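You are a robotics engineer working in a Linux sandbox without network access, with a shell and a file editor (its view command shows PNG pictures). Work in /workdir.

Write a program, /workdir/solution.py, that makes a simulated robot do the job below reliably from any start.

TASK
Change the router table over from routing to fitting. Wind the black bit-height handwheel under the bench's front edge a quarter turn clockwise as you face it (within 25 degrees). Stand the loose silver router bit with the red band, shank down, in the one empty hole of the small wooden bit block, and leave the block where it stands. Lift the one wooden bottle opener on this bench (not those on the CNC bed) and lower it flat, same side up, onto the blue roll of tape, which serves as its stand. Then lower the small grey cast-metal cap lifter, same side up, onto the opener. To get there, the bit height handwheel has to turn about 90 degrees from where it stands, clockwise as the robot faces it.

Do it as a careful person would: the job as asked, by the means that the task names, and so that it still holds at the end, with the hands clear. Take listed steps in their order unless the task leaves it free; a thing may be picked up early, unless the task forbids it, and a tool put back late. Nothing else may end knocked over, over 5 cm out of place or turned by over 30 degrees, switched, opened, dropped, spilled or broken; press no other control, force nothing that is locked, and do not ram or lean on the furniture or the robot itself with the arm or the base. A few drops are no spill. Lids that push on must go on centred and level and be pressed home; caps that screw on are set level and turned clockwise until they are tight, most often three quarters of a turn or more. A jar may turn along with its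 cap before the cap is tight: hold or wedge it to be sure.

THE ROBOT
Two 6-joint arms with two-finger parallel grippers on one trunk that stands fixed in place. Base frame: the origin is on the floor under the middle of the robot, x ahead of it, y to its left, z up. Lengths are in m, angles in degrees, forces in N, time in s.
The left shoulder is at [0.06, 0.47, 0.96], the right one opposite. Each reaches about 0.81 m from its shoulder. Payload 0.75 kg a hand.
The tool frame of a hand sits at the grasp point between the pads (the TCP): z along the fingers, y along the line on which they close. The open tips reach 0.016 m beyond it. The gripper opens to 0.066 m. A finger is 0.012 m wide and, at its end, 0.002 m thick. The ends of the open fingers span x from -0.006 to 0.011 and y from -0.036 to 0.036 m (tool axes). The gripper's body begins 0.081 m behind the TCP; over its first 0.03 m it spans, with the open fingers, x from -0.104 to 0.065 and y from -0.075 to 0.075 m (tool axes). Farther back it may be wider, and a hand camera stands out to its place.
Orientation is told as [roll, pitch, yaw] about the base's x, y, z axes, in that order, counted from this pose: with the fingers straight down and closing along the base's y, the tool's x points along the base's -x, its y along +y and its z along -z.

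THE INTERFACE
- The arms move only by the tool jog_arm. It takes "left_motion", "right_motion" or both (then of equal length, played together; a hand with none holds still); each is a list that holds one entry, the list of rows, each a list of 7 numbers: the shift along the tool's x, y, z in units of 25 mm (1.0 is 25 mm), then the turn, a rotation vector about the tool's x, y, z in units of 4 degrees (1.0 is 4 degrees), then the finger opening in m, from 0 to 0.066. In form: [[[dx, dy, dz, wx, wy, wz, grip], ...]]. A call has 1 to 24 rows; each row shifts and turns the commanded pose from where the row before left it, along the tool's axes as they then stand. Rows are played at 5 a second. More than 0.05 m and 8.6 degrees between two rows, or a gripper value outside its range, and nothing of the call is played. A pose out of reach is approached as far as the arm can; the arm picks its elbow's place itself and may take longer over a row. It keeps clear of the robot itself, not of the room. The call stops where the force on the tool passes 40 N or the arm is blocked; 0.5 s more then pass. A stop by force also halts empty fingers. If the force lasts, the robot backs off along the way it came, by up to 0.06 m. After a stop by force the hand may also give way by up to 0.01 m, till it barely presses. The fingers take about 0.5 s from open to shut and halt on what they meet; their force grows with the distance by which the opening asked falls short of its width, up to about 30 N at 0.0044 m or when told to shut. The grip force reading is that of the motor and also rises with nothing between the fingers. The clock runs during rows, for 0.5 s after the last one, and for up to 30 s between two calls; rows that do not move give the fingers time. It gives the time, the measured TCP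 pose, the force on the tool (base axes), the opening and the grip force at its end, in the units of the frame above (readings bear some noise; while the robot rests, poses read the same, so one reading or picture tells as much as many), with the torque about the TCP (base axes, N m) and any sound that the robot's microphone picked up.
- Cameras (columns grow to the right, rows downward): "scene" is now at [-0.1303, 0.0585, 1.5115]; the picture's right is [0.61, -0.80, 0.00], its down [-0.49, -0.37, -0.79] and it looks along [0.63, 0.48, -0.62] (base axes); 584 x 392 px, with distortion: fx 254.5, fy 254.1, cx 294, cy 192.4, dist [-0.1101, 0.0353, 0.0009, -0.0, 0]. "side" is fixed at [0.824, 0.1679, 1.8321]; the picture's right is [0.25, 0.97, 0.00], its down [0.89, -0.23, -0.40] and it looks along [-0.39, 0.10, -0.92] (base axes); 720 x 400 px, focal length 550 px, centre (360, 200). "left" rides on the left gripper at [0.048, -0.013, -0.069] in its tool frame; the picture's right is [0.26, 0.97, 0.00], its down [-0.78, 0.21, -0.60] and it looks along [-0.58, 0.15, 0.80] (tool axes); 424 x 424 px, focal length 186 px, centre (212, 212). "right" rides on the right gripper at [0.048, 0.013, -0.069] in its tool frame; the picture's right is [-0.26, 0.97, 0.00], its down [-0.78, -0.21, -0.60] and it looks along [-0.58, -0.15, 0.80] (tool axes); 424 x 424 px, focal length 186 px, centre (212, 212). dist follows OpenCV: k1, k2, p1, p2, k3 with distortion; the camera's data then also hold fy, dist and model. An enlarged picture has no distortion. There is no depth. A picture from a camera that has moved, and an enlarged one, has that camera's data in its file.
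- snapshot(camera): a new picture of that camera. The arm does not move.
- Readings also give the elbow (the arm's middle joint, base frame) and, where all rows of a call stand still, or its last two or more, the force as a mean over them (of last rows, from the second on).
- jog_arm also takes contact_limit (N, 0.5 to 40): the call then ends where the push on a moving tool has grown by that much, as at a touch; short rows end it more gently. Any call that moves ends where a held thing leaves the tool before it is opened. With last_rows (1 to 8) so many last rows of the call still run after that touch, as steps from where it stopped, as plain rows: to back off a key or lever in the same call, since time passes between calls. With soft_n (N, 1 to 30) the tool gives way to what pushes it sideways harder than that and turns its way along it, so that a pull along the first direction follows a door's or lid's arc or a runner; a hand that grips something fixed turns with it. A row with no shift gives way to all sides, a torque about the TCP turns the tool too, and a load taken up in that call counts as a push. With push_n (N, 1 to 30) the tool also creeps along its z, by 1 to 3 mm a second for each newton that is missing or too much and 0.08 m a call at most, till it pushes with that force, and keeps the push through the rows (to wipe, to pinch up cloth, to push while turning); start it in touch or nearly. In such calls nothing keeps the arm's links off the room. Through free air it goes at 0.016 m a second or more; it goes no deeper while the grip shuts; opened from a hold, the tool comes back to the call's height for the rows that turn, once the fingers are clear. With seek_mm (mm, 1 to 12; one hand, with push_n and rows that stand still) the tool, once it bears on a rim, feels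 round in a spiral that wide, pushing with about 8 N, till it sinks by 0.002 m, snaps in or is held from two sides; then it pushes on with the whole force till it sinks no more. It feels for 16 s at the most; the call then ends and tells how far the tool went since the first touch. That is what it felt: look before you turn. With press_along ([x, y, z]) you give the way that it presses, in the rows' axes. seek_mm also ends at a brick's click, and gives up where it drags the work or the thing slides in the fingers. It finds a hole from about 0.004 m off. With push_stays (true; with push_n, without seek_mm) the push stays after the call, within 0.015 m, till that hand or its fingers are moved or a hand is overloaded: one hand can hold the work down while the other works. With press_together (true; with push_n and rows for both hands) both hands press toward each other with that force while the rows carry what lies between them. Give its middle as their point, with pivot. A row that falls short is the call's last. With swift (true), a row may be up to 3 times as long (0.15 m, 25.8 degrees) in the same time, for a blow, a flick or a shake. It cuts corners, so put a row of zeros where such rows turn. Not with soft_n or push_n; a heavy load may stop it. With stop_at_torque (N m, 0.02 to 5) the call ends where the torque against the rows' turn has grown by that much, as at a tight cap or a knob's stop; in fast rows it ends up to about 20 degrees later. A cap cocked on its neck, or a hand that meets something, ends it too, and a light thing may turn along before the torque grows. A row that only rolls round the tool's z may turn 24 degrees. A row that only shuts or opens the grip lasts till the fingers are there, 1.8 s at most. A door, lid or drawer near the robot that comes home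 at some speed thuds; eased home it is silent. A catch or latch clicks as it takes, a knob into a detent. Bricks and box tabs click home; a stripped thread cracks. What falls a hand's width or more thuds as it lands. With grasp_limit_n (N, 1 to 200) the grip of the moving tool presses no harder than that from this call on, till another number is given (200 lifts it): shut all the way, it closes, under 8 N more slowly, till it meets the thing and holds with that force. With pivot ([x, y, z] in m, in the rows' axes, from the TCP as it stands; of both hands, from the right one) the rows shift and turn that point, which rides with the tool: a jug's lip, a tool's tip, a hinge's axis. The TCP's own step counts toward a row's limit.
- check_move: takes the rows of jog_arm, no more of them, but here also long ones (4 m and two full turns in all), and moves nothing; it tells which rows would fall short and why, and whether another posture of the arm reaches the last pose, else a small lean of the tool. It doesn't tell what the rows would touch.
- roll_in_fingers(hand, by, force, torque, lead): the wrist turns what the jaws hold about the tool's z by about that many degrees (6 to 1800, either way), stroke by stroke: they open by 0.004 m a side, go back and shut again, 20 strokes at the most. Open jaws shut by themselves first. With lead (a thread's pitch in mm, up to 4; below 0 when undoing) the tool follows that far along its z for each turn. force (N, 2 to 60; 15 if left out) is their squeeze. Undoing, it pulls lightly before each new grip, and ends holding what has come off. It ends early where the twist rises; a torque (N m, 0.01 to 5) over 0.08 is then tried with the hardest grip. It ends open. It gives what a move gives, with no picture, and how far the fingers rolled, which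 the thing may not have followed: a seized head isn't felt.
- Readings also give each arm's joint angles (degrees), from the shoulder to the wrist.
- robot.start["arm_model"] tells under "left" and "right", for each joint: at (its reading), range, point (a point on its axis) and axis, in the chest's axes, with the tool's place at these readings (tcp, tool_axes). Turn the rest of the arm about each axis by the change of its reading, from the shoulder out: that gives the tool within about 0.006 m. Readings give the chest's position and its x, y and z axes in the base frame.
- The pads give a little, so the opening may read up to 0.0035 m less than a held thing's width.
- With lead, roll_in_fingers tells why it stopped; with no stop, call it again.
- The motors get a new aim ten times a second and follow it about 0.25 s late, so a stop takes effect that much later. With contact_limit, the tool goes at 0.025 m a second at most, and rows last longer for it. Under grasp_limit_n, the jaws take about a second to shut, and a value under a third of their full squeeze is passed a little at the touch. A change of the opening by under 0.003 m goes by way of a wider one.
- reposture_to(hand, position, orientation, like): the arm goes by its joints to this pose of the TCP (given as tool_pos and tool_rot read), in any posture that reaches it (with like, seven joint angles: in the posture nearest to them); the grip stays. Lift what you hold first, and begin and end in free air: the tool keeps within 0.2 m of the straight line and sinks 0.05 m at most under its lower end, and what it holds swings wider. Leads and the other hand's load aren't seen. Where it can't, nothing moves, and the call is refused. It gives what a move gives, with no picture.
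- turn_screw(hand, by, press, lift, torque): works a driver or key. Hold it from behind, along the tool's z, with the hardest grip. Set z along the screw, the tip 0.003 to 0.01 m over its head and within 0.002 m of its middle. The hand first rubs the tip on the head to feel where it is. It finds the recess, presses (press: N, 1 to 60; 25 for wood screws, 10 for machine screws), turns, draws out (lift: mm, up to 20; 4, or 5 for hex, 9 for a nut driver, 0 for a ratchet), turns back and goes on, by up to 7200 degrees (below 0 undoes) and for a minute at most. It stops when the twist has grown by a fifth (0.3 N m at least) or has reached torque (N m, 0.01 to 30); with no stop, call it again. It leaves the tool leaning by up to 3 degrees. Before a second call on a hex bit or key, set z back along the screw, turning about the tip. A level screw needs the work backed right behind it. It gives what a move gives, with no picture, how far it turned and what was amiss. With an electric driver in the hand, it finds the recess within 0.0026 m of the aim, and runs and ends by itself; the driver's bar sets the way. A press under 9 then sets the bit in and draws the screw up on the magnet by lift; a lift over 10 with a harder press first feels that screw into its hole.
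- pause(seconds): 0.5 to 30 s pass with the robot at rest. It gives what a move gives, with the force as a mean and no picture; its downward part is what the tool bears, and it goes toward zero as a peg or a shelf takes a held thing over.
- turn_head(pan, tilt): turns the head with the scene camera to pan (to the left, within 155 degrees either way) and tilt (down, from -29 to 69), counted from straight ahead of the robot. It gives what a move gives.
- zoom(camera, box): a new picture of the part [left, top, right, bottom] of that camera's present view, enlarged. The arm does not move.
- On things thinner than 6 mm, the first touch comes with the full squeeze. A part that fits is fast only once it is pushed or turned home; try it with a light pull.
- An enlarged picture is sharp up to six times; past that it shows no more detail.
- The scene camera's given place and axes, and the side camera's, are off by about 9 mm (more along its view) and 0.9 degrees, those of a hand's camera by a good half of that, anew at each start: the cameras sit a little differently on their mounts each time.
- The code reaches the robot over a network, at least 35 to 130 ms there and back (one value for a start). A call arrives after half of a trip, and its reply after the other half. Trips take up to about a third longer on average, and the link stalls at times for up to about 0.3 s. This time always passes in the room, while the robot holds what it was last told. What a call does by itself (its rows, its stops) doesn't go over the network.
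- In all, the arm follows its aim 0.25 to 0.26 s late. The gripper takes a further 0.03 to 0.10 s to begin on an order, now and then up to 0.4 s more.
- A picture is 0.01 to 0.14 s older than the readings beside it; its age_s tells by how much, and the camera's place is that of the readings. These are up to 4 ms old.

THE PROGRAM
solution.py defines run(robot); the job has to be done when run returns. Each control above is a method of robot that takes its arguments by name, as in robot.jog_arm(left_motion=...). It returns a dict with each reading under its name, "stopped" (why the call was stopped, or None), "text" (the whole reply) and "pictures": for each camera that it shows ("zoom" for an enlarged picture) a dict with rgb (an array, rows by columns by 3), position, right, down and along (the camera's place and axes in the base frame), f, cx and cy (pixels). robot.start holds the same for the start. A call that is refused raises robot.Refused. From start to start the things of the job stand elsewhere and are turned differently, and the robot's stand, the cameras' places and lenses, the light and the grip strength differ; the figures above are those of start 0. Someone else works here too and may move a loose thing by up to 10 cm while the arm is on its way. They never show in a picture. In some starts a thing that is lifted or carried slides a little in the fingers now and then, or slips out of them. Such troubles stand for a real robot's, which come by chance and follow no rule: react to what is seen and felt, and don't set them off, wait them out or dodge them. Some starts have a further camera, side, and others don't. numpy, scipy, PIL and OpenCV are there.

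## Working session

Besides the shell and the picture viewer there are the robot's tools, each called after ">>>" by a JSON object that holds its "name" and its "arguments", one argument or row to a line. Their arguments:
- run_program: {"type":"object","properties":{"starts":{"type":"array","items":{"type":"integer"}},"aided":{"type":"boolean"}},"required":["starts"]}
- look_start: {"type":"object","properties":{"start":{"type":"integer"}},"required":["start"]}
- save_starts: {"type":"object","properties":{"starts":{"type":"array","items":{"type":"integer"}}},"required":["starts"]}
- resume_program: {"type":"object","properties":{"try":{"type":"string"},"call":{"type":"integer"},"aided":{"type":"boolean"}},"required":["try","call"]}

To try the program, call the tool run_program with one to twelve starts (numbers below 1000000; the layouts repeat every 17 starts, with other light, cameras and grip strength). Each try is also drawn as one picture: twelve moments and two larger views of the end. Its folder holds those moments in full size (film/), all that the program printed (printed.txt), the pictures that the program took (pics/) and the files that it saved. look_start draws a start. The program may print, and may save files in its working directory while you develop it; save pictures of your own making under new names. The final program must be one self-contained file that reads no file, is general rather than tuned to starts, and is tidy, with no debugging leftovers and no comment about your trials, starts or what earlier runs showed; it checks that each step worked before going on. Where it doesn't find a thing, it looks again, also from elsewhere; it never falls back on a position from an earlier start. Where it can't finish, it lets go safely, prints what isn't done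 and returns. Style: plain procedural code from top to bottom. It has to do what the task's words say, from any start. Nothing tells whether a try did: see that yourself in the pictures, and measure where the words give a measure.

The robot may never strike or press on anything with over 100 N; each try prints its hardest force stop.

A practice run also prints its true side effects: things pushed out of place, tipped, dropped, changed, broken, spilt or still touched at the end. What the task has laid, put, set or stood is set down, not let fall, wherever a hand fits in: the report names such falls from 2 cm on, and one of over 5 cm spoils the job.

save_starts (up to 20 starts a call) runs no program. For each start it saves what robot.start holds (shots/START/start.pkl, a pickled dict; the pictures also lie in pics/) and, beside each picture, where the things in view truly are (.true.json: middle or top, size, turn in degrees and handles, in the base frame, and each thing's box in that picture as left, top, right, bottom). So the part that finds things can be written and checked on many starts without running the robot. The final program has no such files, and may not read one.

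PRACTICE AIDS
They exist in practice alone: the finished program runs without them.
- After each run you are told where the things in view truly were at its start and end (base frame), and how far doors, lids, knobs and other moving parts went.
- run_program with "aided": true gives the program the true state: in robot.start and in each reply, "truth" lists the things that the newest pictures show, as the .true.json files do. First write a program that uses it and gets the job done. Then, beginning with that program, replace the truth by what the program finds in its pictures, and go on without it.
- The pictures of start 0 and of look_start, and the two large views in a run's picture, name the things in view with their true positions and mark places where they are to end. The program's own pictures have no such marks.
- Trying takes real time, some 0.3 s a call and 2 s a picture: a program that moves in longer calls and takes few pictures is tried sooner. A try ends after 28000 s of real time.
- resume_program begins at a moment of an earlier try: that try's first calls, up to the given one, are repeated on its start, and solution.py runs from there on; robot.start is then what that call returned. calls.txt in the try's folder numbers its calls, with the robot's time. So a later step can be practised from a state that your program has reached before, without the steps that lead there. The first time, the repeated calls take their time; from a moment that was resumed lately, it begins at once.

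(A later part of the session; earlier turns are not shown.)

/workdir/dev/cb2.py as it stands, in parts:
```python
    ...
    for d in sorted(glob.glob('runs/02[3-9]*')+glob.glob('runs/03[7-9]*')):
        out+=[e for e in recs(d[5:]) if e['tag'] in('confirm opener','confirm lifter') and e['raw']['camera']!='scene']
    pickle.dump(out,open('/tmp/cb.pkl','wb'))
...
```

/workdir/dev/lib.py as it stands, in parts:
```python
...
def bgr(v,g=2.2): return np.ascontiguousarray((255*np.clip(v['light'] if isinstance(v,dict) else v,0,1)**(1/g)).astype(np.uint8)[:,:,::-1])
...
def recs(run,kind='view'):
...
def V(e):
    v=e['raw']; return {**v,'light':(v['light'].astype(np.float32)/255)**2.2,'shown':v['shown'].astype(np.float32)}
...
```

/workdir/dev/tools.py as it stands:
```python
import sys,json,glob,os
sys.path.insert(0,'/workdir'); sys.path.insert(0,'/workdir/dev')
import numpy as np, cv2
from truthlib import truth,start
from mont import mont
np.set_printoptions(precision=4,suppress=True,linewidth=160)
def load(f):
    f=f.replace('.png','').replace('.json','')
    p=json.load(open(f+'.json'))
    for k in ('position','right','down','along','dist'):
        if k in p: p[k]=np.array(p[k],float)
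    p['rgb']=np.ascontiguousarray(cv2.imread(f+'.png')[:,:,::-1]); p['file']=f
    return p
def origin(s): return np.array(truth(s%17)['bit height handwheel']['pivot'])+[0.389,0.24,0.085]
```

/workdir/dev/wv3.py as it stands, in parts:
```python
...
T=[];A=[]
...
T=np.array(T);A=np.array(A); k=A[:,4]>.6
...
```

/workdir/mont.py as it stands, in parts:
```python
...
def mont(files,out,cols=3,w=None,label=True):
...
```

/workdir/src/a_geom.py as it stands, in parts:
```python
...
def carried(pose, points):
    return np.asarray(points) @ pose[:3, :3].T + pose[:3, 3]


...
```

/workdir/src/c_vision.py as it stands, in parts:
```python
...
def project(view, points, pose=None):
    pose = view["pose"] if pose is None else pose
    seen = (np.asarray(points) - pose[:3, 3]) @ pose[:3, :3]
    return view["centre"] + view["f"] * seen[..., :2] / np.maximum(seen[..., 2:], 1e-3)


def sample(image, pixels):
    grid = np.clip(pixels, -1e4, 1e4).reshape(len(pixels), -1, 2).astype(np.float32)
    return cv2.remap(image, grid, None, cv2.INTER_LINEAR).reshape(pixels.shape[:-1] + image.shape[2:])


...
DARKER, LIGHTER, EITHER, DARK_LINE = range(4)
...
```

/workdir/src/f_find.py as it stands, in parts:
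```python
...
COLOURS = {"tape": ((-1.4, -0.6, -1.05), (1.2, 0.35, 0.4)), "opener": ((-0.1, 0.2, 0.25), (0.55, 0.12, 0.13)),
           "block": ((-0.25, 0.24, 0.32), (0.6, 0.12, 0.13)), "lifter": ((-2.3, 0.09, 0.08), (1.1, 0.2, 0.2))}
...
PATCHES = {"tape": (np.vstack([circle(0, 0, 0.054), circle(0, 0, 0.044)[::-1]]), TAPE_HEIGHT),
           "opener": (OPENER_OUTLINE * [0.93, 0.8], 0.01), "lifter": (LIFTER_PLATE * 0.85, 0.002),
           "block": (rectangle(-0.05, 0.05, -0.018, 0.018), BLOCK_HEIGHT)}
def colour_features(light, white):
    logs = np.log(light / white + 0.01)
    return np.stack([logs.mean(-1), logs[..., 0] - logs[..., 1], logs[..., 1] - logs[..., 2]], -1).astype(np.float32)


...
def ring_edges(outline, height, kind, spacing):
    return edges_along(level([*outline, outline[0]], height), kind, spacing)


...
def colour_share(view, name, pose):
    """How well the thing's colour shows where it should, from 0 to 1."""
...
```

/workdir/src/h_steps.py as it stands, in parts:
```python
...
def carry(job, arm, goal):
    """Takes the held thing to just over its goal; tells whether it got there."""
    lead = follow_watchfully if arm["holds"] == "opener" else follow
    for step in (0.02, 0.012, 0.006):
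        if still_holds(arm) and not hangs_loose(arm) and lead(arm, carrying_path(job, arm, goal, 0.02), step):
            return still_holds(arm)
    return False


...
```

```bash
cd /workdir; sed -i 's/    for step in (0.02, 0.012, 0.006):/    for step in (0.02, 0.012, 0.008, 0.006, 0.004):/' src/h_steps.py; grep -n "for step in" src/*.py; ./build.sh; python3 -c "print([(s,s%17) for s in (5103,5104,5105,5106,5107,5101,5118,5100,5110,5113,5109,5114)])"
```

```text
src/b_motion.py:68:                for step in inv(part[:-1]) @ part[1:]]
src/b_motion.py:179:    for step in (0.032, 0.02, 0.012):
src/c_vision.py:102:    return np.array([((places(state + 1e-3 * step) - now) * across).sum(1) * 1e3 for step in spread.T]).T
src/h_steps.py:160:    for step in (0.02, 0.012, 0.008, 0.006, 0.004):
1810 solution.py
[(5103, 3), (5104, 4), (5105, 5), (5106, 6), (5107, 7), (5101, 1), (5118, 1), (5100, 0), (5110, 10), (5113, 13), (5109, 9), (5114, 14)]
```

>>> {"name": "run_program", "arguments": {
  "starts": [5103,5104,5105,5106,5107,5101,5118,5100,5110,5113,5109,5114]
}}

```text
start 5103: the program ran to its end; ended at 365 s after 290 calls; force stops 0; side effects: none; picture: runs/039_start5103/film.png
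truly, at the start (base frame, m): bit height handwheel middle [0.325, -0.31, 0.749], turned to -0.0 degrees (shut 0.0, open 360.0); straight bit middle [0.422, -0.007, 0.834], turned 90.0 degrees; fourth bit hole top [0.47, -0.126, 0.838], turned 0.0 degrees; rounded bottle opener middle [0.4, 0.26, 0.839], turned -90.0 degrees; masking tape middle [0.56, 0.295, 0.842], turned 101.0 degrees; cast cap lifter middle [0.472, 0.062, 0.841], turned -110.0 degrees; ball-nose bit middle [0.47, -0.102, 0.871], turned 0.0 degrees; v-groove bit middle [0.47, -0.078, 0.869], turned 0.0 degrees; bit block middle [0.47, -0.09, 0.845], turned -90.0 degrees
truly, at the end (base frame, m): bit height handwheel middle [0.325, -0.314, 0.745], turned to 88.3 degrees (shut 0.0, open 360.0); straight bit middle [0.469, -0.126, 0.87], turned 111.0 degrees; fourth bit hole top [0.469, -0.126, 0.838], turned -1.0 degrees; rounded bottle opener middle [0.562, 0.294, 0.864], turned -50.0 degrees; masking tape middle [0.56, 0.295, 0.842], turned 101.0 degrees; cast cap lifter middle [0.563, 0.293, 0.885], turned -104.0 degrees
truly, parts that move: bit height handwheel turns from 0 (shut) to 360 (open) degrees: -0 at the start, -0 to 88.3 on the way, 88.3 at the end; infeed featherboard knob turns from 0 (shut) to 180 (open) degrees: 0 at the start, 0 to 0 on the way, 0 at the end; round-over bit turns from 0 (shut) to 360 (open) degrees: 0 at the start, 0 to 0 on the way, 0 at the end; infeed featherboard slides from 0 (shut) to 22 (open) mm: 0 at the start, 0 to 0 on the way, 0 at the end; router switch turns from 0 (shut) to 30 (open) degrees: -0 at the start, -0 to -0 on the way, -0 at the end; sander switch slides from 0 (shut) to 14 (open) mm: 0 at the start, 0 to 0 on the way, 0 at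 the end; router fence slides from 0 (shut) to 113 (open) mm: 0 at the start, 0 to 0 on the way, 0 at the end; outfeed featherboard knob turns from 0 (shut) to 180 (open) degrees: 0 at the start, 0 to 0 on the way, 0 at the end
The job is done.

start 5104: the program ran to its end; ended at 359 s after 255 calls; force stops 0; side effects: none; picture: runs/039_start5104/film.png
truly, at the start (base frame, m): bit height handwheel middle [0.425, -0.21, 0.749], turned to -0.0 degrees (shut 0.0, open 360.0); straight bit middle [0.522, 0.092, 0.834], turned 90.0 degrees; fourth bit hole top [0.57, -0.026, 0.838], turned 0.0 degrees; rounded bottle opener middle [0.5, 0.36, 0.839], turned -90.0 degrees; masking tape middle [0.661, 0.271, 0.842], turned -93.0 degrees; cast cap lifter middle [0.628, 0.157, 0.841], turned 175.0 degrees; v-groove bit middle [0.57, 0.022, 0.869], turned 0.0 degrees; ball-nose bit middle [0.57, -0.002, 0.871], turned 0.0 degrees; end mill middle [0.57, 0.046, 0.871], turned 0.0 degrees; bit block middle [0.57, 0.01, 0.845], turned -90.0 degrees
truly, at the end (base frame, m): bit height handwheel middle [0.425, -0.214, 0.745], turned to 89.4 degrees (shut 0.0, open 360.0); straight bit middle [0.571, -0.026, 0.87], turned 92.0 degrees; fourth bit hole top [0.57, -0.026, 0.838], turned 0.0 degrees; rounded bottle opener middle [0.661, 0.269, 0.864], turned 10.0 degrees; masking tape middle [0.661, 0.271, 0.842], turned -93.0 degrees; cast cap lifter middle [0.664, 0.268, 0.885], turned 176.0 degrees
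truly, parts that move: bit height handwheel turns from 0 (shut) to 360 (open) degrees: -0 at the start, -0 to 89.4 on the way, 89.4 at the end; infeed featherboard knob turns from 0 (shut) to 180 (open) degrees: 0 at the start, 0 to 0 on the way, 0 at the end; router switch turns from 0 (shut) to 30 (open) degrees: -0 at the start, -0 to -0 on the way, -0 at the end; infeed featherboard slides from 0 (shut) to 22 (open) mm: 0 at the start, 0 to 0 on the way, 0 at the end; guide bearing turns from 0 (shut) to 360 (open) degrees: 0 at the start, 0 to 0 on the way, 0 at the end; round-over bit turns from 0 (shut) to 360 (open) degrees: 0 at the start, 0 to 0 on the way, 0 at the end; router lift slides from -18 (shut) to 3 (open) mm: -0 at the start, -0 to 0.7 on the way, 0.7 at the end; outfeed featherboard knob turns from 0 (shut) to 180 (open) degrees: 0 at the start, 0 to 0 on the way, 0 at the end
The job is done.

start 5105: the program ran to its end; ended at 361 s after 280 calls; force stops 0; side effects: none; picture: runs/039_start5105/film.png
truly, at the start (base frame, m): bit height handwheel middle [0.325, -0.31, 0.749], turned to -0.0 degrees (shut 0.0, open 360.0); straight bit middle [0.422, -0.007, 0.834], turned 90.0 degrees; fourth bit hole top [0.47, -0.126, 0.838], turned 0.0 degrees; rounded bottle opener middle [0.381, 0.306, 0.839], turned -90.0 degrees; masking tape middle [0.558, 0.22, 0.842], turned 171.0 degrees; cast cap lifter middle [0.376, 0.059, 0.841], turned 176.0 degrees; v-groove bit middle [0.47, -0.078, 0.869], turned 0.0 degrees; ball-nose bit middle [0.47, -0.102, 0.871], turned 0.0 degrees; end mill middle [0.47, -0.054, 0.871], turned 0.0 degrees; bit block middle [0.47, -0.09, 0.845], turned -90.0 degrees
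truly, at the end (base frame, m): bit height handwheel middle [0.325, -0.314, 0.745], turned to 91.2 degrees (shut 0.0, open 360.0); straight bit middle [0.468, -0.126, 0.87], turned 112.0 degrees; fourth bit hole top [0.469, -0.126, 0.838], turned -1.0 degrees; rounded bottle opener middle [0.558, 0.22, 0.864], turned -93.0 degrees; masking tape middle [0.558, 0.22, 0.842], turned 171.0 degrees; cast cap lifter middle [0.558, 0.218, 0.885], turned 178.0 degrees
truly, parts that move: bit height handwheel turns from 0 (shut) to 360 (open) degrees: -0 at the start, -0 to 91.2 on the way, 91.2 at the end; infeed featherboard knob turns from 0 (shut) to 180 (open) degrees: 0 at the start, 0 to 0 on the way, 0 at the end; round-over bit turns from 0 (shut) to 360 (open) degrees: 0 at the start, 0 to 0 on the way, 0 at the end; infeed featherboard slides from 0 (shut) to 22 (open) mm: 0 at the start, 0 to 0 on the way, 0 at the end; router switch turns from 0 (shut) to 30 (open) degrees: -0 at the start, -0 to -0 on the way, -0 at the end; router fence slides from 0 (shut) to 113 (open) mm: 0 at the start, 0 to 0 on the way, 0 at the end; outfeed featherboard knob turns from 0 (shut) to 180 (open) degrees: 0 at the start, 0 to 0 on the way, 0 at the end; outfeed featherboard slides from 0 (shut) to 22 (open) mm: 0 at the start, 0 to 0 on the way, 0 at the end
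The job is done.

start 5106: the program ran to its end; ended at 331 s after 251 calls; force stops 0; side effects: none; picture: runs/039_start5106/film.png
truly, at the start (base frame, m): bit height handwheel middle [0.325, -0.21, 0.749], turned to -0.0 degrees (shut 0.0, open 360.0); straight bit middle [0.422, 0.093, 0.834], turned 90.0 degrees; fourth bit hole top [0.47, -0.026, 0.838], turned 0.0 degrees; rounded bottle opener middle [0.4, 0.36, 0.839], turned -90.0 degrees; masking tape middle [0.541, 0.295, 0.842], turned -90.0 degrees; cast cap lifter middle [0.541, 0.154, 0.841], turned 29.0 degrees; v-groove bit middle [0.47, 0.022, 0.869], turned 0.0 degrees; ball-nose bit middle [0.47, -0.002, 0.871], turned 0.0 degrees; end mill middle [0.47, 0.046, 0.871], turned 0.0 degrees; bit block middle [0.47, 0.01, 0.845], turned -90.0 degrees
truly, at the end (base frame, m): bit height handwheel middle [0.325, -0.214, 0.745], turned to 92.1 degrees (shut 0.0, open 360.0); straight bit middle [0.471, -0.026, 0.87], turned 112.0 degrees; fourth bit hole top [0.47, -0.026, 0.838], turned 0.0 degrees; rounded bottle opener middle [0.543, 0.295, 0.864], turned 0.0 degrees; masking tape middle [0.541, 0.295, 0.842], turned -90.0 degrees; cast cap lifter middle [0.545, 0.295, 0.885], turned 30.0 degrees
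truly, parts that move: bit height handwheel turns from 0 (shut) to 360 (open) degrees: -0 at the start, -0 to 92.1 on the way, 92.1 at the end; infeed featherboard knob turns from 0 (shut) to 180 (open) degrees: 0 at the start, 0 to 0 on the way, 0 at the end; infeed featherboard slides from 0 (shut) to 22 (open) mm: 0 at the start, 0 to 0 on the way, 0 at the end; round-over bit turns from 0 (shut) to 360 (open) degrees: 0 at the start, 0 to 0 on the way, 0 at the end; router switch turns from 0 (shut) to 30 (open) degrees: -0 at the start, -0 to -0 on the way, -0 at the end; sander switch slides from 0 (shut) to 14 (open) mm: 0 at the start, 0 to 0 on the way, 0 at the end; outfeed featherboard knob turns from 0 (shut) to 180 (open) degrees: 0 at the start, 0 to 0 on the way, 0 at the end; outfeed featherboard slides from 0 (shut) to 22 (open) mm: 0 at the start, 0 to 0 on the way, 0 at the end
The job is done.

start 5107: the program ran to its end; ended at 380 s after 263 calls; force stops 0; side effects: none; picture: runs/039_start5107/film.png
truly, at the start (base frame, m): bit height handwheel middle [0.325, -0.21, 0.749], turned to -0.0 degrees (shut 0.0, open 360.0); straight bit middle [0.422, 0.093, 0.834], turned 90.0 degrees; fourth bit hole top [0.47, -0.026, 0.838], turned 0.0 degrees; rounded bottle opener middle [0.4, 0.36, 0.839], turned -90.0 degrees; masking tape middle [0.559, 0.342, 0.842], turned 9.0 degrees; cast cap lifter middle [0.54, 0.173, 0.841], turned -57.0 degrees; ball-nose bit middle [0.47, -0.002, 0.871], turned 0.0 degrees; v-groove bit middle [0.47, 0.022, 0.869], turned 0.0 degrees; end mill middle [0.47, 0.046, 0.871], turned 0.0 degrees; bit block middle [0.47, 0.01, 0.845], turned -90.0 degrees; guide bearing middle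 [0.725, 0.03, 0.84], turned to 0.0 degrees (shut 0.0, open 360.0); round-over bit middle [0.725, 0.03, 0.826], turned to 0.0 degrees (shut 0.0, open 360.0); router lift middle [0.725, 0.03, 0.809], slid to -0.0 (shut -0.018, open 0.003)
truly, at the end (base frame, m): bit height handwheel middle [0.325, -0.214, 0.745], turned to 94.6 degrees (shut 0.0, open 360.0); straight bit middle [0.47, -0.026, 0.87], turned 111.0 degrees; fourth bit hole top [0.47, -0.026, 0.838], turned 0.0 degrees; rounded bottle opener middle [0.559, 0.341, 0.864], turned -30.0 degrees; masking tape middle [0.559, 0.342, 0.842], turned 9.0 degrees; cast cap lifter middle [0.559, 0.34, 0.885], turned -57.0 degrees
truly, parts that move: bit height handwheel turns from 0 (shut) to 360 (open) degrees: -0 at the start, -0 to 94.6 on the way, 94.6 at the end; guide bearing turns from 0 (shut) to 360 (open) degrees: 0 at the start, 0 to 0 on the way, 0 at the end; round-over bit turns from 0 (shut) to 360 (open) degrees: 0 at the start, 0 to 0 on the way, 0 at the end; router lift slides from -18 (shut) to 3 (open) mm: -0 at the start, -0 to 0.8 on the way, 0.8 at the end; infeed featherboard knob turns from 0 (shut) to 180 (open) degrees: 0 at the start, 0 to 0 on the way, 0 at the end; infeed featherboard slides from 0 (shut) to 22 (open) mm: 0 at the start, 0 to 0 on the way, 0 at the end; router switch turns from 0 (shut) to 30 (open) degrees: -0 at the start, -0 to -0 on the way, -0 at the end; outfeed featherboard knob turns from 0 (shut) to 180 (open) degrees: 0 at the start, 0 to 0 on the way, 0 at the end
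The job is done.

start 5101: the program ran to its end; ended at 476 s after 310 calls; force stops 0; side effects: none; picture: runs/039_start5101/film.png
truly, at the start (base frame, m): bit height handwheel middle [0.475, -0.16, 0.749], turned to -0.0 degrees (shut 0.0, open 360.0); straight bit middle [0.572, 0.142, 0.834], turned 90.0 degrees; fourth bit hole top [0.62, 0.024, 0.838], turned 0.0 degrees; rounded bottle opener middle [0.55, 0.41, 0.839], turned -90.0 degrees; masking tape middle [0.691, 0.345, 0.842], turned -90.0 degrees; cast cap lifter middle [0.669, 0.174, 0.841], turned -30.0 degrees; ball-nose bit middle [0.62, 0.048, 0.871], turned 0.0 degrees; v-groove bit middle [0.62, 0.072, 0.869], turned 0.0 degrees; bit block middle [0.62, 0.06, 0.845], turned -90.0 degrees; end mill middle [0.62, 0.096, 0.871], turned 0.0 degrees
truly, at the end (base frame, m): bit height handwheel middle [0.475, -0.164, 0.745], turned to 87.8 degrees (shut 0.0, open 360.0); straight bit middle [0.619, 0.023, 0.87], turned 47.0 degrees; fourth bit hole top [0.62, 0.023, 0.838], turned 0.0 degrees; rounded bottle opener middle [0.694, 0.344, 0.864], turned -70.0 degrees; masking tape middle [0.691, 0.345, 0.842], turned -90.0 degrees; cast cap lifter middle [0.693, 0.343, 0.885], turned 10.0 degrees
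truly, parts that move: bit height handwheel turns from 0 (shut) to 360 (open) degrees: -0 at the start, -0 to 87.8 on the way, 87.8 at the end; router switch turns from 0 (shut) to 30 (open) degrees: -0 at the start, -0 to -0 on the way, -0 at the end; sander switch slides from 0 (shut) to 14 (open) mm: 0 at the start, 0 to 0 on the way, 0 at the end; infeed featherboard knob turns from 0 (shut) to 180 (open) degrees: 0 at the start, 0 to 0 on the way, 0 at the end; sander pad turns from 0 (shut) to 360 (open) degrees: -0 at the start, -0 to -0 on the way, -0 at the end; infeed featherboard slides from 0 (shut) to 22 (open) mm: 0 at the start, 0 to 0 on the way, 0 at the end; round-over bit turns from 0 (shut) to 360 (open) degrees: 0 at the start, 0 to 0 on the way, 0 at the end; guide bearing turns from 0 (shut) to 360 (open) degrees: 0 at the start, 0 to 0 on the way, 0 at the end
The job is done.

start 5118: the program ran to its end; ended at 1294 s after 1049 calls; force stops 0; side effects: none; picture: runs/039_start5118/film.png
truly, at the start (base frame, m): bit height handwheel middle [0.475, -0.16, 0.749], turned to -0.0 degrees (shut 0.0, open 360.0); straight bit middle [0.572, 0.142, 0.834], turned 90.0 degrees; fourth bit hole top [0.62, 0.024, 0.838], turned 0.0 degrees; rounded bottle opener middle [0.55, 0.41, 0.839], turned -90.0 degrees; masking tape middle [0.691, 0.345, 0.842], turned -90.0 degrees; cast cap lifter middle [0.669, 0.174, 0.841], turned -30.0 degrees; ball-nose bit middle [0.62, 0.048, 0.871], turned 0.0 degrees; v-groove bit middle [0.62, 0.072, 0.869], turned 0.0 degrees; bit block middle [0.62, 0.06, 0.845], turned -90.0 degrees
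truly, at the end (base frame, m): bit height handwheel middle [0.475, -0.164, 0.745], turned to 84.3 degrees (shut 0.0, open 360.0); straight bit middle [0.618, 0.022, 0.87], turned 47.0 degrees; fourth bit hole top [0.618, 0.023, 0.838], turned -1.0 degrees; rounded bottle opener middle [0.55, 0.41, 0.839], turned -90.0 degrees; masking tape middle [0.691, 0.345, 0.842], turned -90.0 degrees; cast cap lifter middle [0.669, 0.174, 0.841], turned -30.0 degrees
truly, parts that move: bit height handwheel turns from 0 (shut) to 360 (open) degrees: -0 at the start, -0 to 84.3 on the way, 84.3 at the end; router switch turns from 0 (shut) to 30 (open) degrees: -0 at the start, -0 to -0 on the way, -0 at the end; sander pad turns from 0 (shut) to 360 (open) degrees: -0 at the start, -0 to -0 on the way, -0 at the end; infeed featherboard knob turns from 0 (shut) to 180 (open) degrees: 0 at the start, 0 to 0 on the way, 0 at the end; infeed featherboard slides from 0 (shut) to 22 (open) mm: 0 at the start, 0 to 0 on the way, 0 at the end; round-over bit turns from 0 (shut) to 360 (open) degrees: 0 at the start, 0 to 0 on the way, 0 at the end; guide bearing turns from 0 (shut) to 360 (open) degrees: 0 at the start, 0 to 0 on the way, 0 at the end; outfeed featherboard knob turns from 0 (shut) to 180 (open) degrees: 0 at the start, 0 to 0 on the way, 0 at the end
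Not seen done: laying the opener on the tape; laying the cap lifter on the opener

start 5100: the program ran to its end; ended at 420 s after 317 calls; force stops 1, the hardest at 40 N; side effects: none; picture: runs/039_start5100/film.png
truly, at the start (base frame, m): bit height handwheel middle [0.475, 0.04, 0.749], turned to -0.0 degrees (shut 0.0, open 360.0); straight bit middle [0.572, 0.343, 0.834], turned 90.0 degrees; fourth bit hole top [0.62, 0.224, 0.838], turned 0.0 degrees; rounded bottle opener middle [0.55, 0.61, 0.839], turned -90.0 degrees; masking tape middle [0.691, 0.545, 0.842], turned -90.0 degrees; cast cap lifter middle [0.583, 0.406, 0.841], turned 103.0 degrees; end mill middle [0.62, 0.296, 0.871], turned 0.0 degrees; v-groove bit middle [0.62, 0.272, 0.869], turned 0.0 degrees; ball-nose bit middle [0.62, 0.248, 0.871], turned 0.0 degrees; bit block middle [0.62, 0.26, 0.845], turned -90.0 degrees
truly, at the end (base frame, m): bit height handwheel middle [0.475, 0.036, 0.745], turned to 89.8 degrees (shut 0.0, open 360.0); straight bit middle [0.621, 0.224, 0.87], turned 66.0 degrees; fourth bit hole top [0.62, 0.224, 0.838], turned 0.0 degrees; rounded bottle opener middle [0.695, 0.546, 0.864], turned -60.0 degrees; masking tape middle [0.691, 0.545, 0.842], turned -90.0 degrees; cast cap lifter middle [0.696, 0.544, 0.885], turned 144.0 degrees
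truly, parts that move: bit height handwheel turns from 0 (shut) to 360 (open) degrees: -0 at the start, -0 to 89.8 on the way, 89.8 at the end; round-over bit turns from 0 (shut) to 360 (open) degrees: 0 at the start, 0 to 0 on the way, 0 at the end; outfeed featherboard knob turns from 0 (shut) to 180 (open) degrees: 0 at the start, 0 to 0 on the way, 0 at the end; outfeed featherboard slides from 0 (shut) to 22 (open) mm: 0 at the start, 0 to 0 on the way, 0 at the end; router fence slides from 0 (shut) to 113 (open) mm: 0 at the start, 0 to 0 on the way, 0 at the end; infeed featherboard knob turns from 0 (shut) to 180 (open) degrees: 0 at the start, 0 to 0 on the way, 0 at the end; guide bearing turns from 0 (shut) to 360 (open) degrees: 0 at the start, 0 to 0 on the way, 0 at the end; infeed featherboard slides from 0 (shut) to 22 (open) mm: 0 at the start, 0 to 0 on the way, 0 at the end
The job is done.

start 5110: the program ran to its end; ended at 379 s after 267 calls; force stops 0; side effects: none; picture: runs/039_start5110/film.png
truly, at the start (base frame, m): bit height handwheel middle [0.425, -0.31, 0.749], turned to -0.0 degrees (shut 0.0, open 360.0); straight bit middle [0.522, -0.008, 0.834], turned 90.0 degrees; fourth bit hole top [0.57, -0.126, 0.838], turned 0.0 degrees; rounded bottle opener middle [0.47, 0.268, 0.839], turned 93.0 degrees; masking tape middle [0.649, 0.288, 0.842], turned 53.0 degrees; cast cap lifter middle [0.614, 0.09, 0.841], turned -174.0 degrees; v-groove bit middle [0.57, -0.078, 0.869], turned 0.0 degrees; ball-nose bit middle [0.57, -0.102, 0.871], turned 0.0 degrees; end mill middle [0.57, -0.054, 0.871], turned 0.0 degrees; bit block middle [0.57, -0.09, 0.845], turned -90.0 degrees
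truly, at the end (base frame, m): bit height handwheel middle [0.425, -0.314, 0.745], turned to 94.5 degrees (shut 0.0, open 360.0); straight bit middle [0.569, -0.126, 0.87], turned 112.0 degrees; fourth bit hole top [0.57, -0.126, 0.838], turned 0.0 degrees; rounded bottle opener middle [0.651, 0.286, 0.864], turned 43.0 degrees; masking tape middle [0.649, 0.288, 0.842], turned 53.0 degrees; cast cap lifter middle [0.65, 0.286, 0.885], turned -163.0 degrees
truly, parts that move: bit height handwheel turns from 0 (shut) to 360 (open) degrees: -0 at the start, -0 to 94.5 on the way, 94.5 at the end; infeed featherboard knob turns from 0 (shut) to 180 (open) degrees: 0 at the start, 0 to 0 on the way, 0 at the end; router switch turns from 0 (shut) to 30 (open) degrees: -0 at the start, -0 to -0 on the way, -0 at the end; infeed featherboard slides from 0 (shut) to 22 (open) mm: 0 at the start, 0 to 0 on the way, 0 at the end; round-over bit turns from 0 (shut) to 360 (open) degrees: 0 at the start, 0 to 0 on the way, 0 at the end; sander switch slides from 0 (shut) to 14 (open) mm: 0 at the start, 0 to 0 on the way, 0 at the end; router fence slides from 0 (shut) to 113 (open) mm: 0 at the start, 0 to 0 on the way, 0 at the end; outfeed featherboard knob turns from 0 (shut) to 180 (open) degrees: 0 at the start, 0 to 0 on the way, 0 at the end
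The job is done.

start 5113: the program ran to its end; ended at 424 s after 318 calls; force stops 0; side effects: none; picture: runs/039_start5113/film.png
truly, at the start (base frame, m): bit height handwheel middle [0.325, -0.51, 0.749], turned to -0.0 degrees (shut 0.0, open 360.0); straight bit middle [0.422, -0.207, 0.834], turned 90.0 degrees; fourth bit hole top [0.47, -0.326, 0.838], turned 0.0 degrees; rounded bottle opener middle [0.425, 0.187, 0.839], turned 179.0 degrees; masking tape middle [0.541, -0.005, 0.842], turned -90.0 degrees; cast cap lifter middle [0.516, -0.146, 0.841], turned -171.0 degrees; v-groove bit middle [0.47, -0.278, 0.869], turned 0.0 degrees; ball-nose bit middle [0.47, -0.302, 0.871], turned 0.0 degrees; end mill middle [0.47, -0.254, 0.871], turned 0.0 degrees; bit block middle [0.47, -0.29, 0.845], turned -90.0 degrees
truly, at the end (base frame, m): bit height handwheel middle [0.325, -0.514, 0.745], turned to 93.8 degrees (shut 0.0, open 360.0); straight bit middle [0.47, -0.328, 0.87], turned 112.0 degrees; fourth bit hole top [0.471, -0.328, 0.838], turned 0.0 degrees; rounded bottle opener middle [0.543, -0.007, 0.864], turned -42.0 degrees; masking tape middle [0.541, -0.005, 0.842], turned -90.0 degrees; cast cap lifter middle [0.545, -0.006, 0.885], turned -171.0 degrees
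truly, parts that move: bit height handwheel turns from 0 (shut) to 360 (open) degrees: -0 at the start, -0 to 93.8 on the way, 93.8 at the end; guide bearing turns from 0 (shut) to 360 (open) degrees: 0 at the start, 0 to 0 on the way, 0 at the end; infeed featherboard knob turns from 0 (shut) to 180 (open) degrees: 0 at the start, 0 to 0 on the way, 0 at the end; round-over bit turns from 0 (shut) to 360 (open) degrees: 0 at the start, 0 to 0 on the way, 0 at the end; router lift slides from -18 (shut) to 3 (open) mm: -0 at the start, -0 to 0.8 on the way, 0.8 at the end; infeed featherboard slides from 0 (shut) to 22 (open) mm: 0 at the start, 0 to 0 on the way, 0 at the end; router switch turns from 0 (shut) to 30 (open) degrees: -0 at the start, -0 to -0 on the way, -0 at the end; router fence slides from 0 (shut) to 113 (open) mm: 0 at the start, 0 to 0 on the way, 0 at the end
The job is done.

start 5109: the program ran to its end; ended at 342 s after 240 calls; force stops 0; side effects: none; picture: runs/039_start5109/film.png
truly, at the start (base frame, m): bit height handwheel middle [0.525, -0.81, 0.749], turned to -0.0 degrees (shut 0.0, open 360.0); straight bit middle [0.622, -0.507, 0.834], turned 90.0 degrees; fourth bit hole top [0.67, -0.626, 0.838], turned 0.0 degrees; rounded bottle opener middle [0.671, -0.15, 0.839], turned 2.0 degrees; masking tape middle [0.62, -0.303, 0.842], turned 6.0 degrees; cast cap lifter middle [0.734, -0.433, 0.841], turned 103.0 degrees
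truly, at the end (base frame, m): bit height handwheel middle [0.525, -0.814, 0.745], turned to 94.9 degrees (shut 0.0, open 360.0); straight bit middle [0.672, -0.625, 0.87], turned 67.0 degrees; fourth bit hole top [0.671, -0.626, 0.838], turned 1.0 degrees; rounded bottle opener middle [0.621, -0.302, 0.864], turned 23.0 degrees; masking tape middle [0.62, -0.303, 0.842], turned 6.0 degrees; cast cap lifter middle [0.624, -0.301, 0.885], turned 102.0 degrees
truly, parts that move: bit height handwheel turns from 0 (shut) to 360 (open) degrees: -0 at the start, -0 to 94.9 on the way, 94.9 at the end; round-over bit turns from 0 (shut) to 360 (open) degrees: 0 at the start, 0 to 0 on the way, 0 at the end; outfeed featherboard knob turns from 0 (shut) to 180 (open) degrees: 0 at the start, 0 to 0 on the way, 0 at the end; outfeed featherboard slides from 0 (shut) to 22 (open) mm: 0 at the start, 0 to 0 on the way, 0 at the end; router fence slides from 0 (shut) to 113 (open) mm: 0 at the start, 0 to 0 on the way, 0 at the end; infeed featherboard knob turns from 0 (shut) to 180 (open) degrees: 0 at the start, 0 to 0 on the way, 0 at the end; guide bearing turns from 0 (shut) to 360 (open) degrees: 0 at the start, 0 to 0 on the way, 0 at the end; infeed featherboard slides from 0 (shut) to 22 (open) mm: 0 at the start, 0 to 0 on the way, 0 at the end
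The job is done.

start 5114: the program ran to its end; ended at 344 s after 275 calls; force stops 0; side effects: none; picture: runs/039_start5114/film.png
truly, at the start (base frame, m): bit height handwheel middle [0.375, -0.26, 0.749], turned to -0.0 degrees (shut 0.0, open 360.0); straight bit middle [0.472, 0.043, 0.834], turned 90.0 degrees; fourth bit hole top [0.52, -0.076, 0.838], turned 0.0 degrees; rounded bottle opener middle [0.442, 0.338, 0.839], turned -89.0 degrees; masking tape middle [0.591, 0.245, 0.842], turned -90.0 degrees; cast cap lifter middle [0.586, 0.096, 0.841], turned 69.0 degrees; ball-nose bit middle [0.52, -0.052, 0.871], turned 0.0 degrees; v-groove bit middle [0.52, -0.028, 0.869], turned 0.0 degrees; end mill middle [0.52, -0.004, 0.871], turned 0.0 degrees; bit block middle [0.52, -0.04, 0.845], turned -90.0 degrees
truly, at the end (base frame, m): bit height handwheel middle [0.375, -0.264, 0.745], turned to 90.1 degrees (shut 0.0, open 360.0); straight bit middle [0.52, -0.076, 0.87], turned 112.0 degrees; fourth bit hole top [0.519, -0.076, 0.838], turned 0.0 degrees; rounded bottle opener middle [0.592, 0.245, 0.864], turned 0.0 degrees; masking tape middle [0.591, 0.245, 0.842], turned -90.0 degrees; cast cap lifter middle [0.591, 0.245, 0.885], turned 71.0 degrees
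truly, parts that move: bit height handwheel turns from 0 (shut) to 360 (open) degrees: -0 at the start, -0 to 90.1 on the way, 90.1 at the end; infeed featherboard knob turns from 0 (shut) to 180 (open) degrees: 0 at the start, 0 to 0 on the way, 0 at the end; round-over bit turns from 0 (shut) to 360 (open) degrees: 0 at the start, 0 to 0 on the way, 0 at the end; infeed featherboard slides from 0 (shut) to 22 (open) mm: 0 at the start, 0 to 0 on the way, 0 at the end; router switch turns from 0 (shut) to 30 (open) degrees: -0 at the start, -0 to -0 on the way, -0 at the end; sander switch slides from 0 (shut) to 14 (open) mm: 0 at the start, 0 to 0 on the way, 0 at the end; router fence slides from 0 (shut) to 113 (open) mm: 0 at the start, 0 to 0 on the way, 0 at the end; outfeed featherboard knob turns from 0 (shut) to 180 (open) degrees: 0 at the start, 0 to 0 on the way, 0 at the end
The job is done.
```

```bash
cd /workdir; python3 dev/dig.py '039*' | cut -c1-330; grep -v "candidate\|TEXT" runs/039_start5118/log.txt | grep "opener\|things\|head" | cut -c1-150 | head -24
```

```text
039_start5100 W bi~ g tilt7/w8 bi! g tilt7/w8 [LOST@92] bi~ g bi! g tilt11/w8 op! g [FORCE@230] li! g | tips 7 head 0.93 mount 0.83 wheel 1.00 badlooks 0/30
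039_start5101 W bi~ g tilt0/w0 bi~ g bi! g li~ g tilt9/w20 op! g li! g | tips 3 head 0.94 mount 0.68 wheel 0.99 badlooks 0/26
039_start5103 W bi~ g bi! g op! g li! g | tips 12 head 0.94 mount 0.72 wheel 0.99 badlooks 1/29
039_start5104 W bi~ g bi! g op! g li! g | tips 3 head 0.94 mount 0.79 wheel 1.00 badlooks 0/19
039_start5105 W bi~ g bi! g tilt3/w8 op! g [LOST@165] op! g tilt4/w50 li! g tilt3/w20 | tips 6 head 0.93 mount 0.82 wheel 0.98 badlooks 0/29
039_start5106 W bi~ g bi! g op! g li! g | tips 4 head 0.93 mount 0.85 wheel 0.97 badlooks 0/25
039_start5107 W bi~ g bi! g op! g li! g tilt5/w19 | tips 4 head 0.94 mount 0.74 wheel 1.00 badlooks 1/22
039_start5109 W bi~ g bi! g op! g li! g | tips 7 head 0.93 mount 0.72 wheel 1.00 badlooks 2/18
039_start5110 W bi~ g tilt3/w8 bi! g op~ g op! g li! g | tips 3 head 0.95 mount 0.75 wheel 0.87 badlooks 0/14
039_start5113 W bi~ g bi! g op~ g op! g li! g [LOST@251] li! g | tips 3 head 0.95 mount 0.83 wheel 0.96 badlooks 0/33
039_start5114 W bi~ g bi! g op! op! g li! g tilt7/w20 | tips 6 head 0.94 mount 0.83 wheel 0.99 badlooks 0/26
039_start5118 W bi~ g bi! g op! op! op! op~ op! op! op! op~ op! op! op! op~ op! op! op! op~ op! op! op! op~ op! op! op! op~ op! op! op! op~ op! op! op! op~ op! op! op! op~ op! op! op! op~ op! op! op! op~ op! op! op! op~ | tips 5 head 0.94 mount 0.78 wheel 1.00 badlooks 0/61
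  13   22.9 head 0.9374 [ 0.0182  0.0204 -0.0079 -0.0025  0.0044 -0.0168]
  17   22.9   match opener 0.93 1.0 [-5.2633 -3.114   0.    ] [0.     0.     0.0144]
  24   22.9 things {'tape': (-0.1839, 0.2646, 0.0, 0), 'opener': (-0.3253, 0.3294, 0.0, -90), 'block': (-0.2555, -0.0201, 0.0, -90), 'lifter': (-0.206
  52  100.1   match opener 0.93 1.0 [-0.1293  0.028   0.    ] [0.     0.     0.0177]
  55  100.1 things {'tape': (-0.184, 0.2646, 0.0, 0), 'opener': (-0.3254, 0.3294, 0.0, -90), 'block': (-0.2555, -0.0201, 0.0, -90), 'lifter': (-0.2066
  88  154.0   match opener 0.36 0.52 [11.2246  5.2816  0.    ] [ 0.     0.    -1.255]
  94  164.0   match opener 0.91 1.0 [0.0224 0.0493 0.    ] [ 0.      0.     -0.0027]
  95  164.0 things {'tape': (-0.1839, 0.2646, 0.0, 0), 'opener': (-0.3254, 0.3295, 0.0, -90), 'block': (-0.2555, -0.0201, 0.0, -90), 'lifter': (-0.206
 144  260.0   match opener 0.93 1.0 [-0.002  -0.0399  0.    ] [0.    0.    0.009]
 146  260.0 things {'tape': (-0.184, 0.2646, 0.0, 0), 'opener': (-0.3254, 0.3294, 0.0, -90), 'block': (-0.2565, -0.0213, 0.0, -91), 'lifter': (-0.2067
 149  260.0   match opener 0.94 1.0 [ 0.0024 -0.0113  0.    ] [0.     0.     0.0006]
 151  260.0 things {'tape': (-0.184, 0.2646, 0.0, 0), 'opener': (-0.3254, 0.3294, 0.0, -90), 'block': (-0.2565, -0.0214, 0.0, -91), 'lifter': (-0.2067
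 151  260.0 PLAN opener place 0.6418 left (0, -32, 0, 0) [-0.184   0.2646  0.025 ] -30 [1.   0.79 1.  ]
 157  272.1   match opener 0.67 0.4 [ 0.6396 -0.035   0.    ] [0.     0.     0.3363]
 157  272.1   match opener 0.96 0.39 [-0.0822  1.3205  1.5632] [ 0.4741  0.1459 -0.1684]
 165  280.2   match opener 0.93 1.0 [-5.2579 -3.0617  0.    ] [0.     0.     0.0191]
 165  280.2 things {'tape': (-0.184, 0.2646, 0.0, 0), 'block': (-0.2566, -0.0214, 0.0, -91), 'lifter': (-0.2067, 0.0943, 0.0, -30), 'opener': (-0.3253
 167  280.2   match opener 0.91 1.0 [-0.1313  0.0199  0.    ] [0.     0.     0.0153]
 169  280.2 things {'tape': (-0.184, 0.2646, 0.0, 0), 'block': (-0.2565, -0.0214, 0.0, -91), 'lifter': (-0.2067, 0.0942, 0.0, -30), 'opener': (-0.3254
 169  280.2 PLAN opener place 0.3918 left (0, -32, 0, 0) [-0.184   0.2646  0.025 ] -30 [1.   0.79 1.  ]
 175  293.8   match opener 0.77 0.57 [ 0.9419 -0.1587  0.    ] [ 0.      0.     -0.3708]
 175  293.8   match opener 0.97 0.56 [-0.3507  1.3855  1.5117] [0.4675 0.1855 0.5579]
 183  301.9   match opener 0.92 1.0 [-5.2574 -3.0795  0.    ] [0.     0.     0.0218]
 183  301.9 things {'tape': (-0.184, 0.2646, 0.0, 0), 'block': (-0.2565, -0.0214, 0.0, -91), 'lifter': (-0.2067, 0.0943, 0.0, -30), 'opener': (-0.3253
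```

```bash
cd /workdir; cat > dev/oc.py <<'E'
from lib import *
rows=[]; ims=[]
for d in sorted(glob.glob('runs/02[3479]*')+glob.glob('runs/03[79]*')+glob.glob('runs/04*')):
  seen=set()
  for e in recs(d[5:]):
    hand=e['raw'].get('camera')!='scene'; k=(e['tag'],hand)
    if k in seen or not (e['tag'] in('confirm opener','confirm lifter','confirm block','confirm tape','sight')): continue
    n=(e['tag'].split()+['block'])[1]; v=V(e); p=e['guess']
    px=project(v,carried(p,ring_edges(*PATCHES[n],EITHER,.002)[:,None,:3])); sh=sample(v['shown'],px)>.99
    if sh.sum()<5: continue
    seen.add(k)
    f=np.median(colour_features(sample(v['light'],px),v['white'])[sh],0); c=colour_share(v,n,p)
    rows.append((n,hand,c,*f))
    if c<.9: print(d[5:],e['call'],n,hand,round(float(c),2),f,v['white']); im=bgr(v); cv2.putText(im,d[5:],(5,15),0,.5,(0,0,255)); ims.append(cv2.resize(im,(424,424)))
for n in COLOURS:
  for h in (False,True):
    r=np.array([x[2:] for x in rows if x[:2]==(n,h)])
    if len(r): print(n,h,len(r),np.percentile(r,[0,5,50,95,100],axis=0).round(2).T.tolist())
mont(ims[:12],'v/a.png',6,300)
E
OMP_NUM_THREADS=1 python3 dev/oc.py
```

```text
023_start17 94 block True 0.81 [-0.3381  0.3845  0.4641] [0.6 0.6 0.6]
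039_start5118 157 opener True 0.44 [-0.8253  0.3095  0.4103] [0.6 0.6 0.6]
tape False 61 [[1.0, 1.0, 1.0, 1.0, 1.0], [-2.18, -1.83, -1.55, -1.14, -0.84], [-0.74, -0.69, -0.53, -0.4, -0.32], [-1.19, -1.13, -1.01, -0.86, -0.82]]
opener False 61 [[1.0, 1.0, 1.0, 1.0, 1.0], [-0.36, -0.29, -0.09, 0.13, 0.19], [0.07, 0.13, 0.21, 0.24, 0.33], [0.19, 0.21, 0.25, 0.3, 0.37]]
opener True 59 [[0.44, 1.0, 1.0, 1.0, 1.0], [-0.83, -0.52, -0.13, 0.18, 0.32], [-0.04, 0.14, 0.22, 0.29, 0.33], [0.19, 0.22, 0.27, 0.37, 0.42]]
block False 61 [[1.0, 1.0, 1.0, 1.0, 1.0], [-0.69, -0.51, -0.35, -0.19, -0.14], [0.2, 0.24, 0.26, 0.28, 0.35], [0.28, 0.29, 0.33, 0.35, 0.43]]
block True 60 [[0.81, 1.0, 1.0, 1.0, 1.0], [-0.86, -0.68, -0.42, -0.09, -0.03], [0.16, 0.21, 0.24, 0.28, 0.38], [0.21, 0.24, 0.29, 0.36, 0.46]]
lifter False 61 [[1.0, 1.0, 1.0, 1.0, 1.0], [-2.23, -2.11, -1.73, -1.37, -1.27], [0.02, 0.07, 0.11, 0.16, 0.19], [-0.06, 0.02, 0.07, 0.11, 0.14]]
lifter True 56 [[1.0, 1.0, 1.0, 1.0, 1.0], [-3.49, -2.58, -1.99, -1.42, -1.19], [-0.0, 0.03, 0.11, 0.14, 0.17], [-0.07, -0.02, 0.08, 0.12, 0.18]]
```

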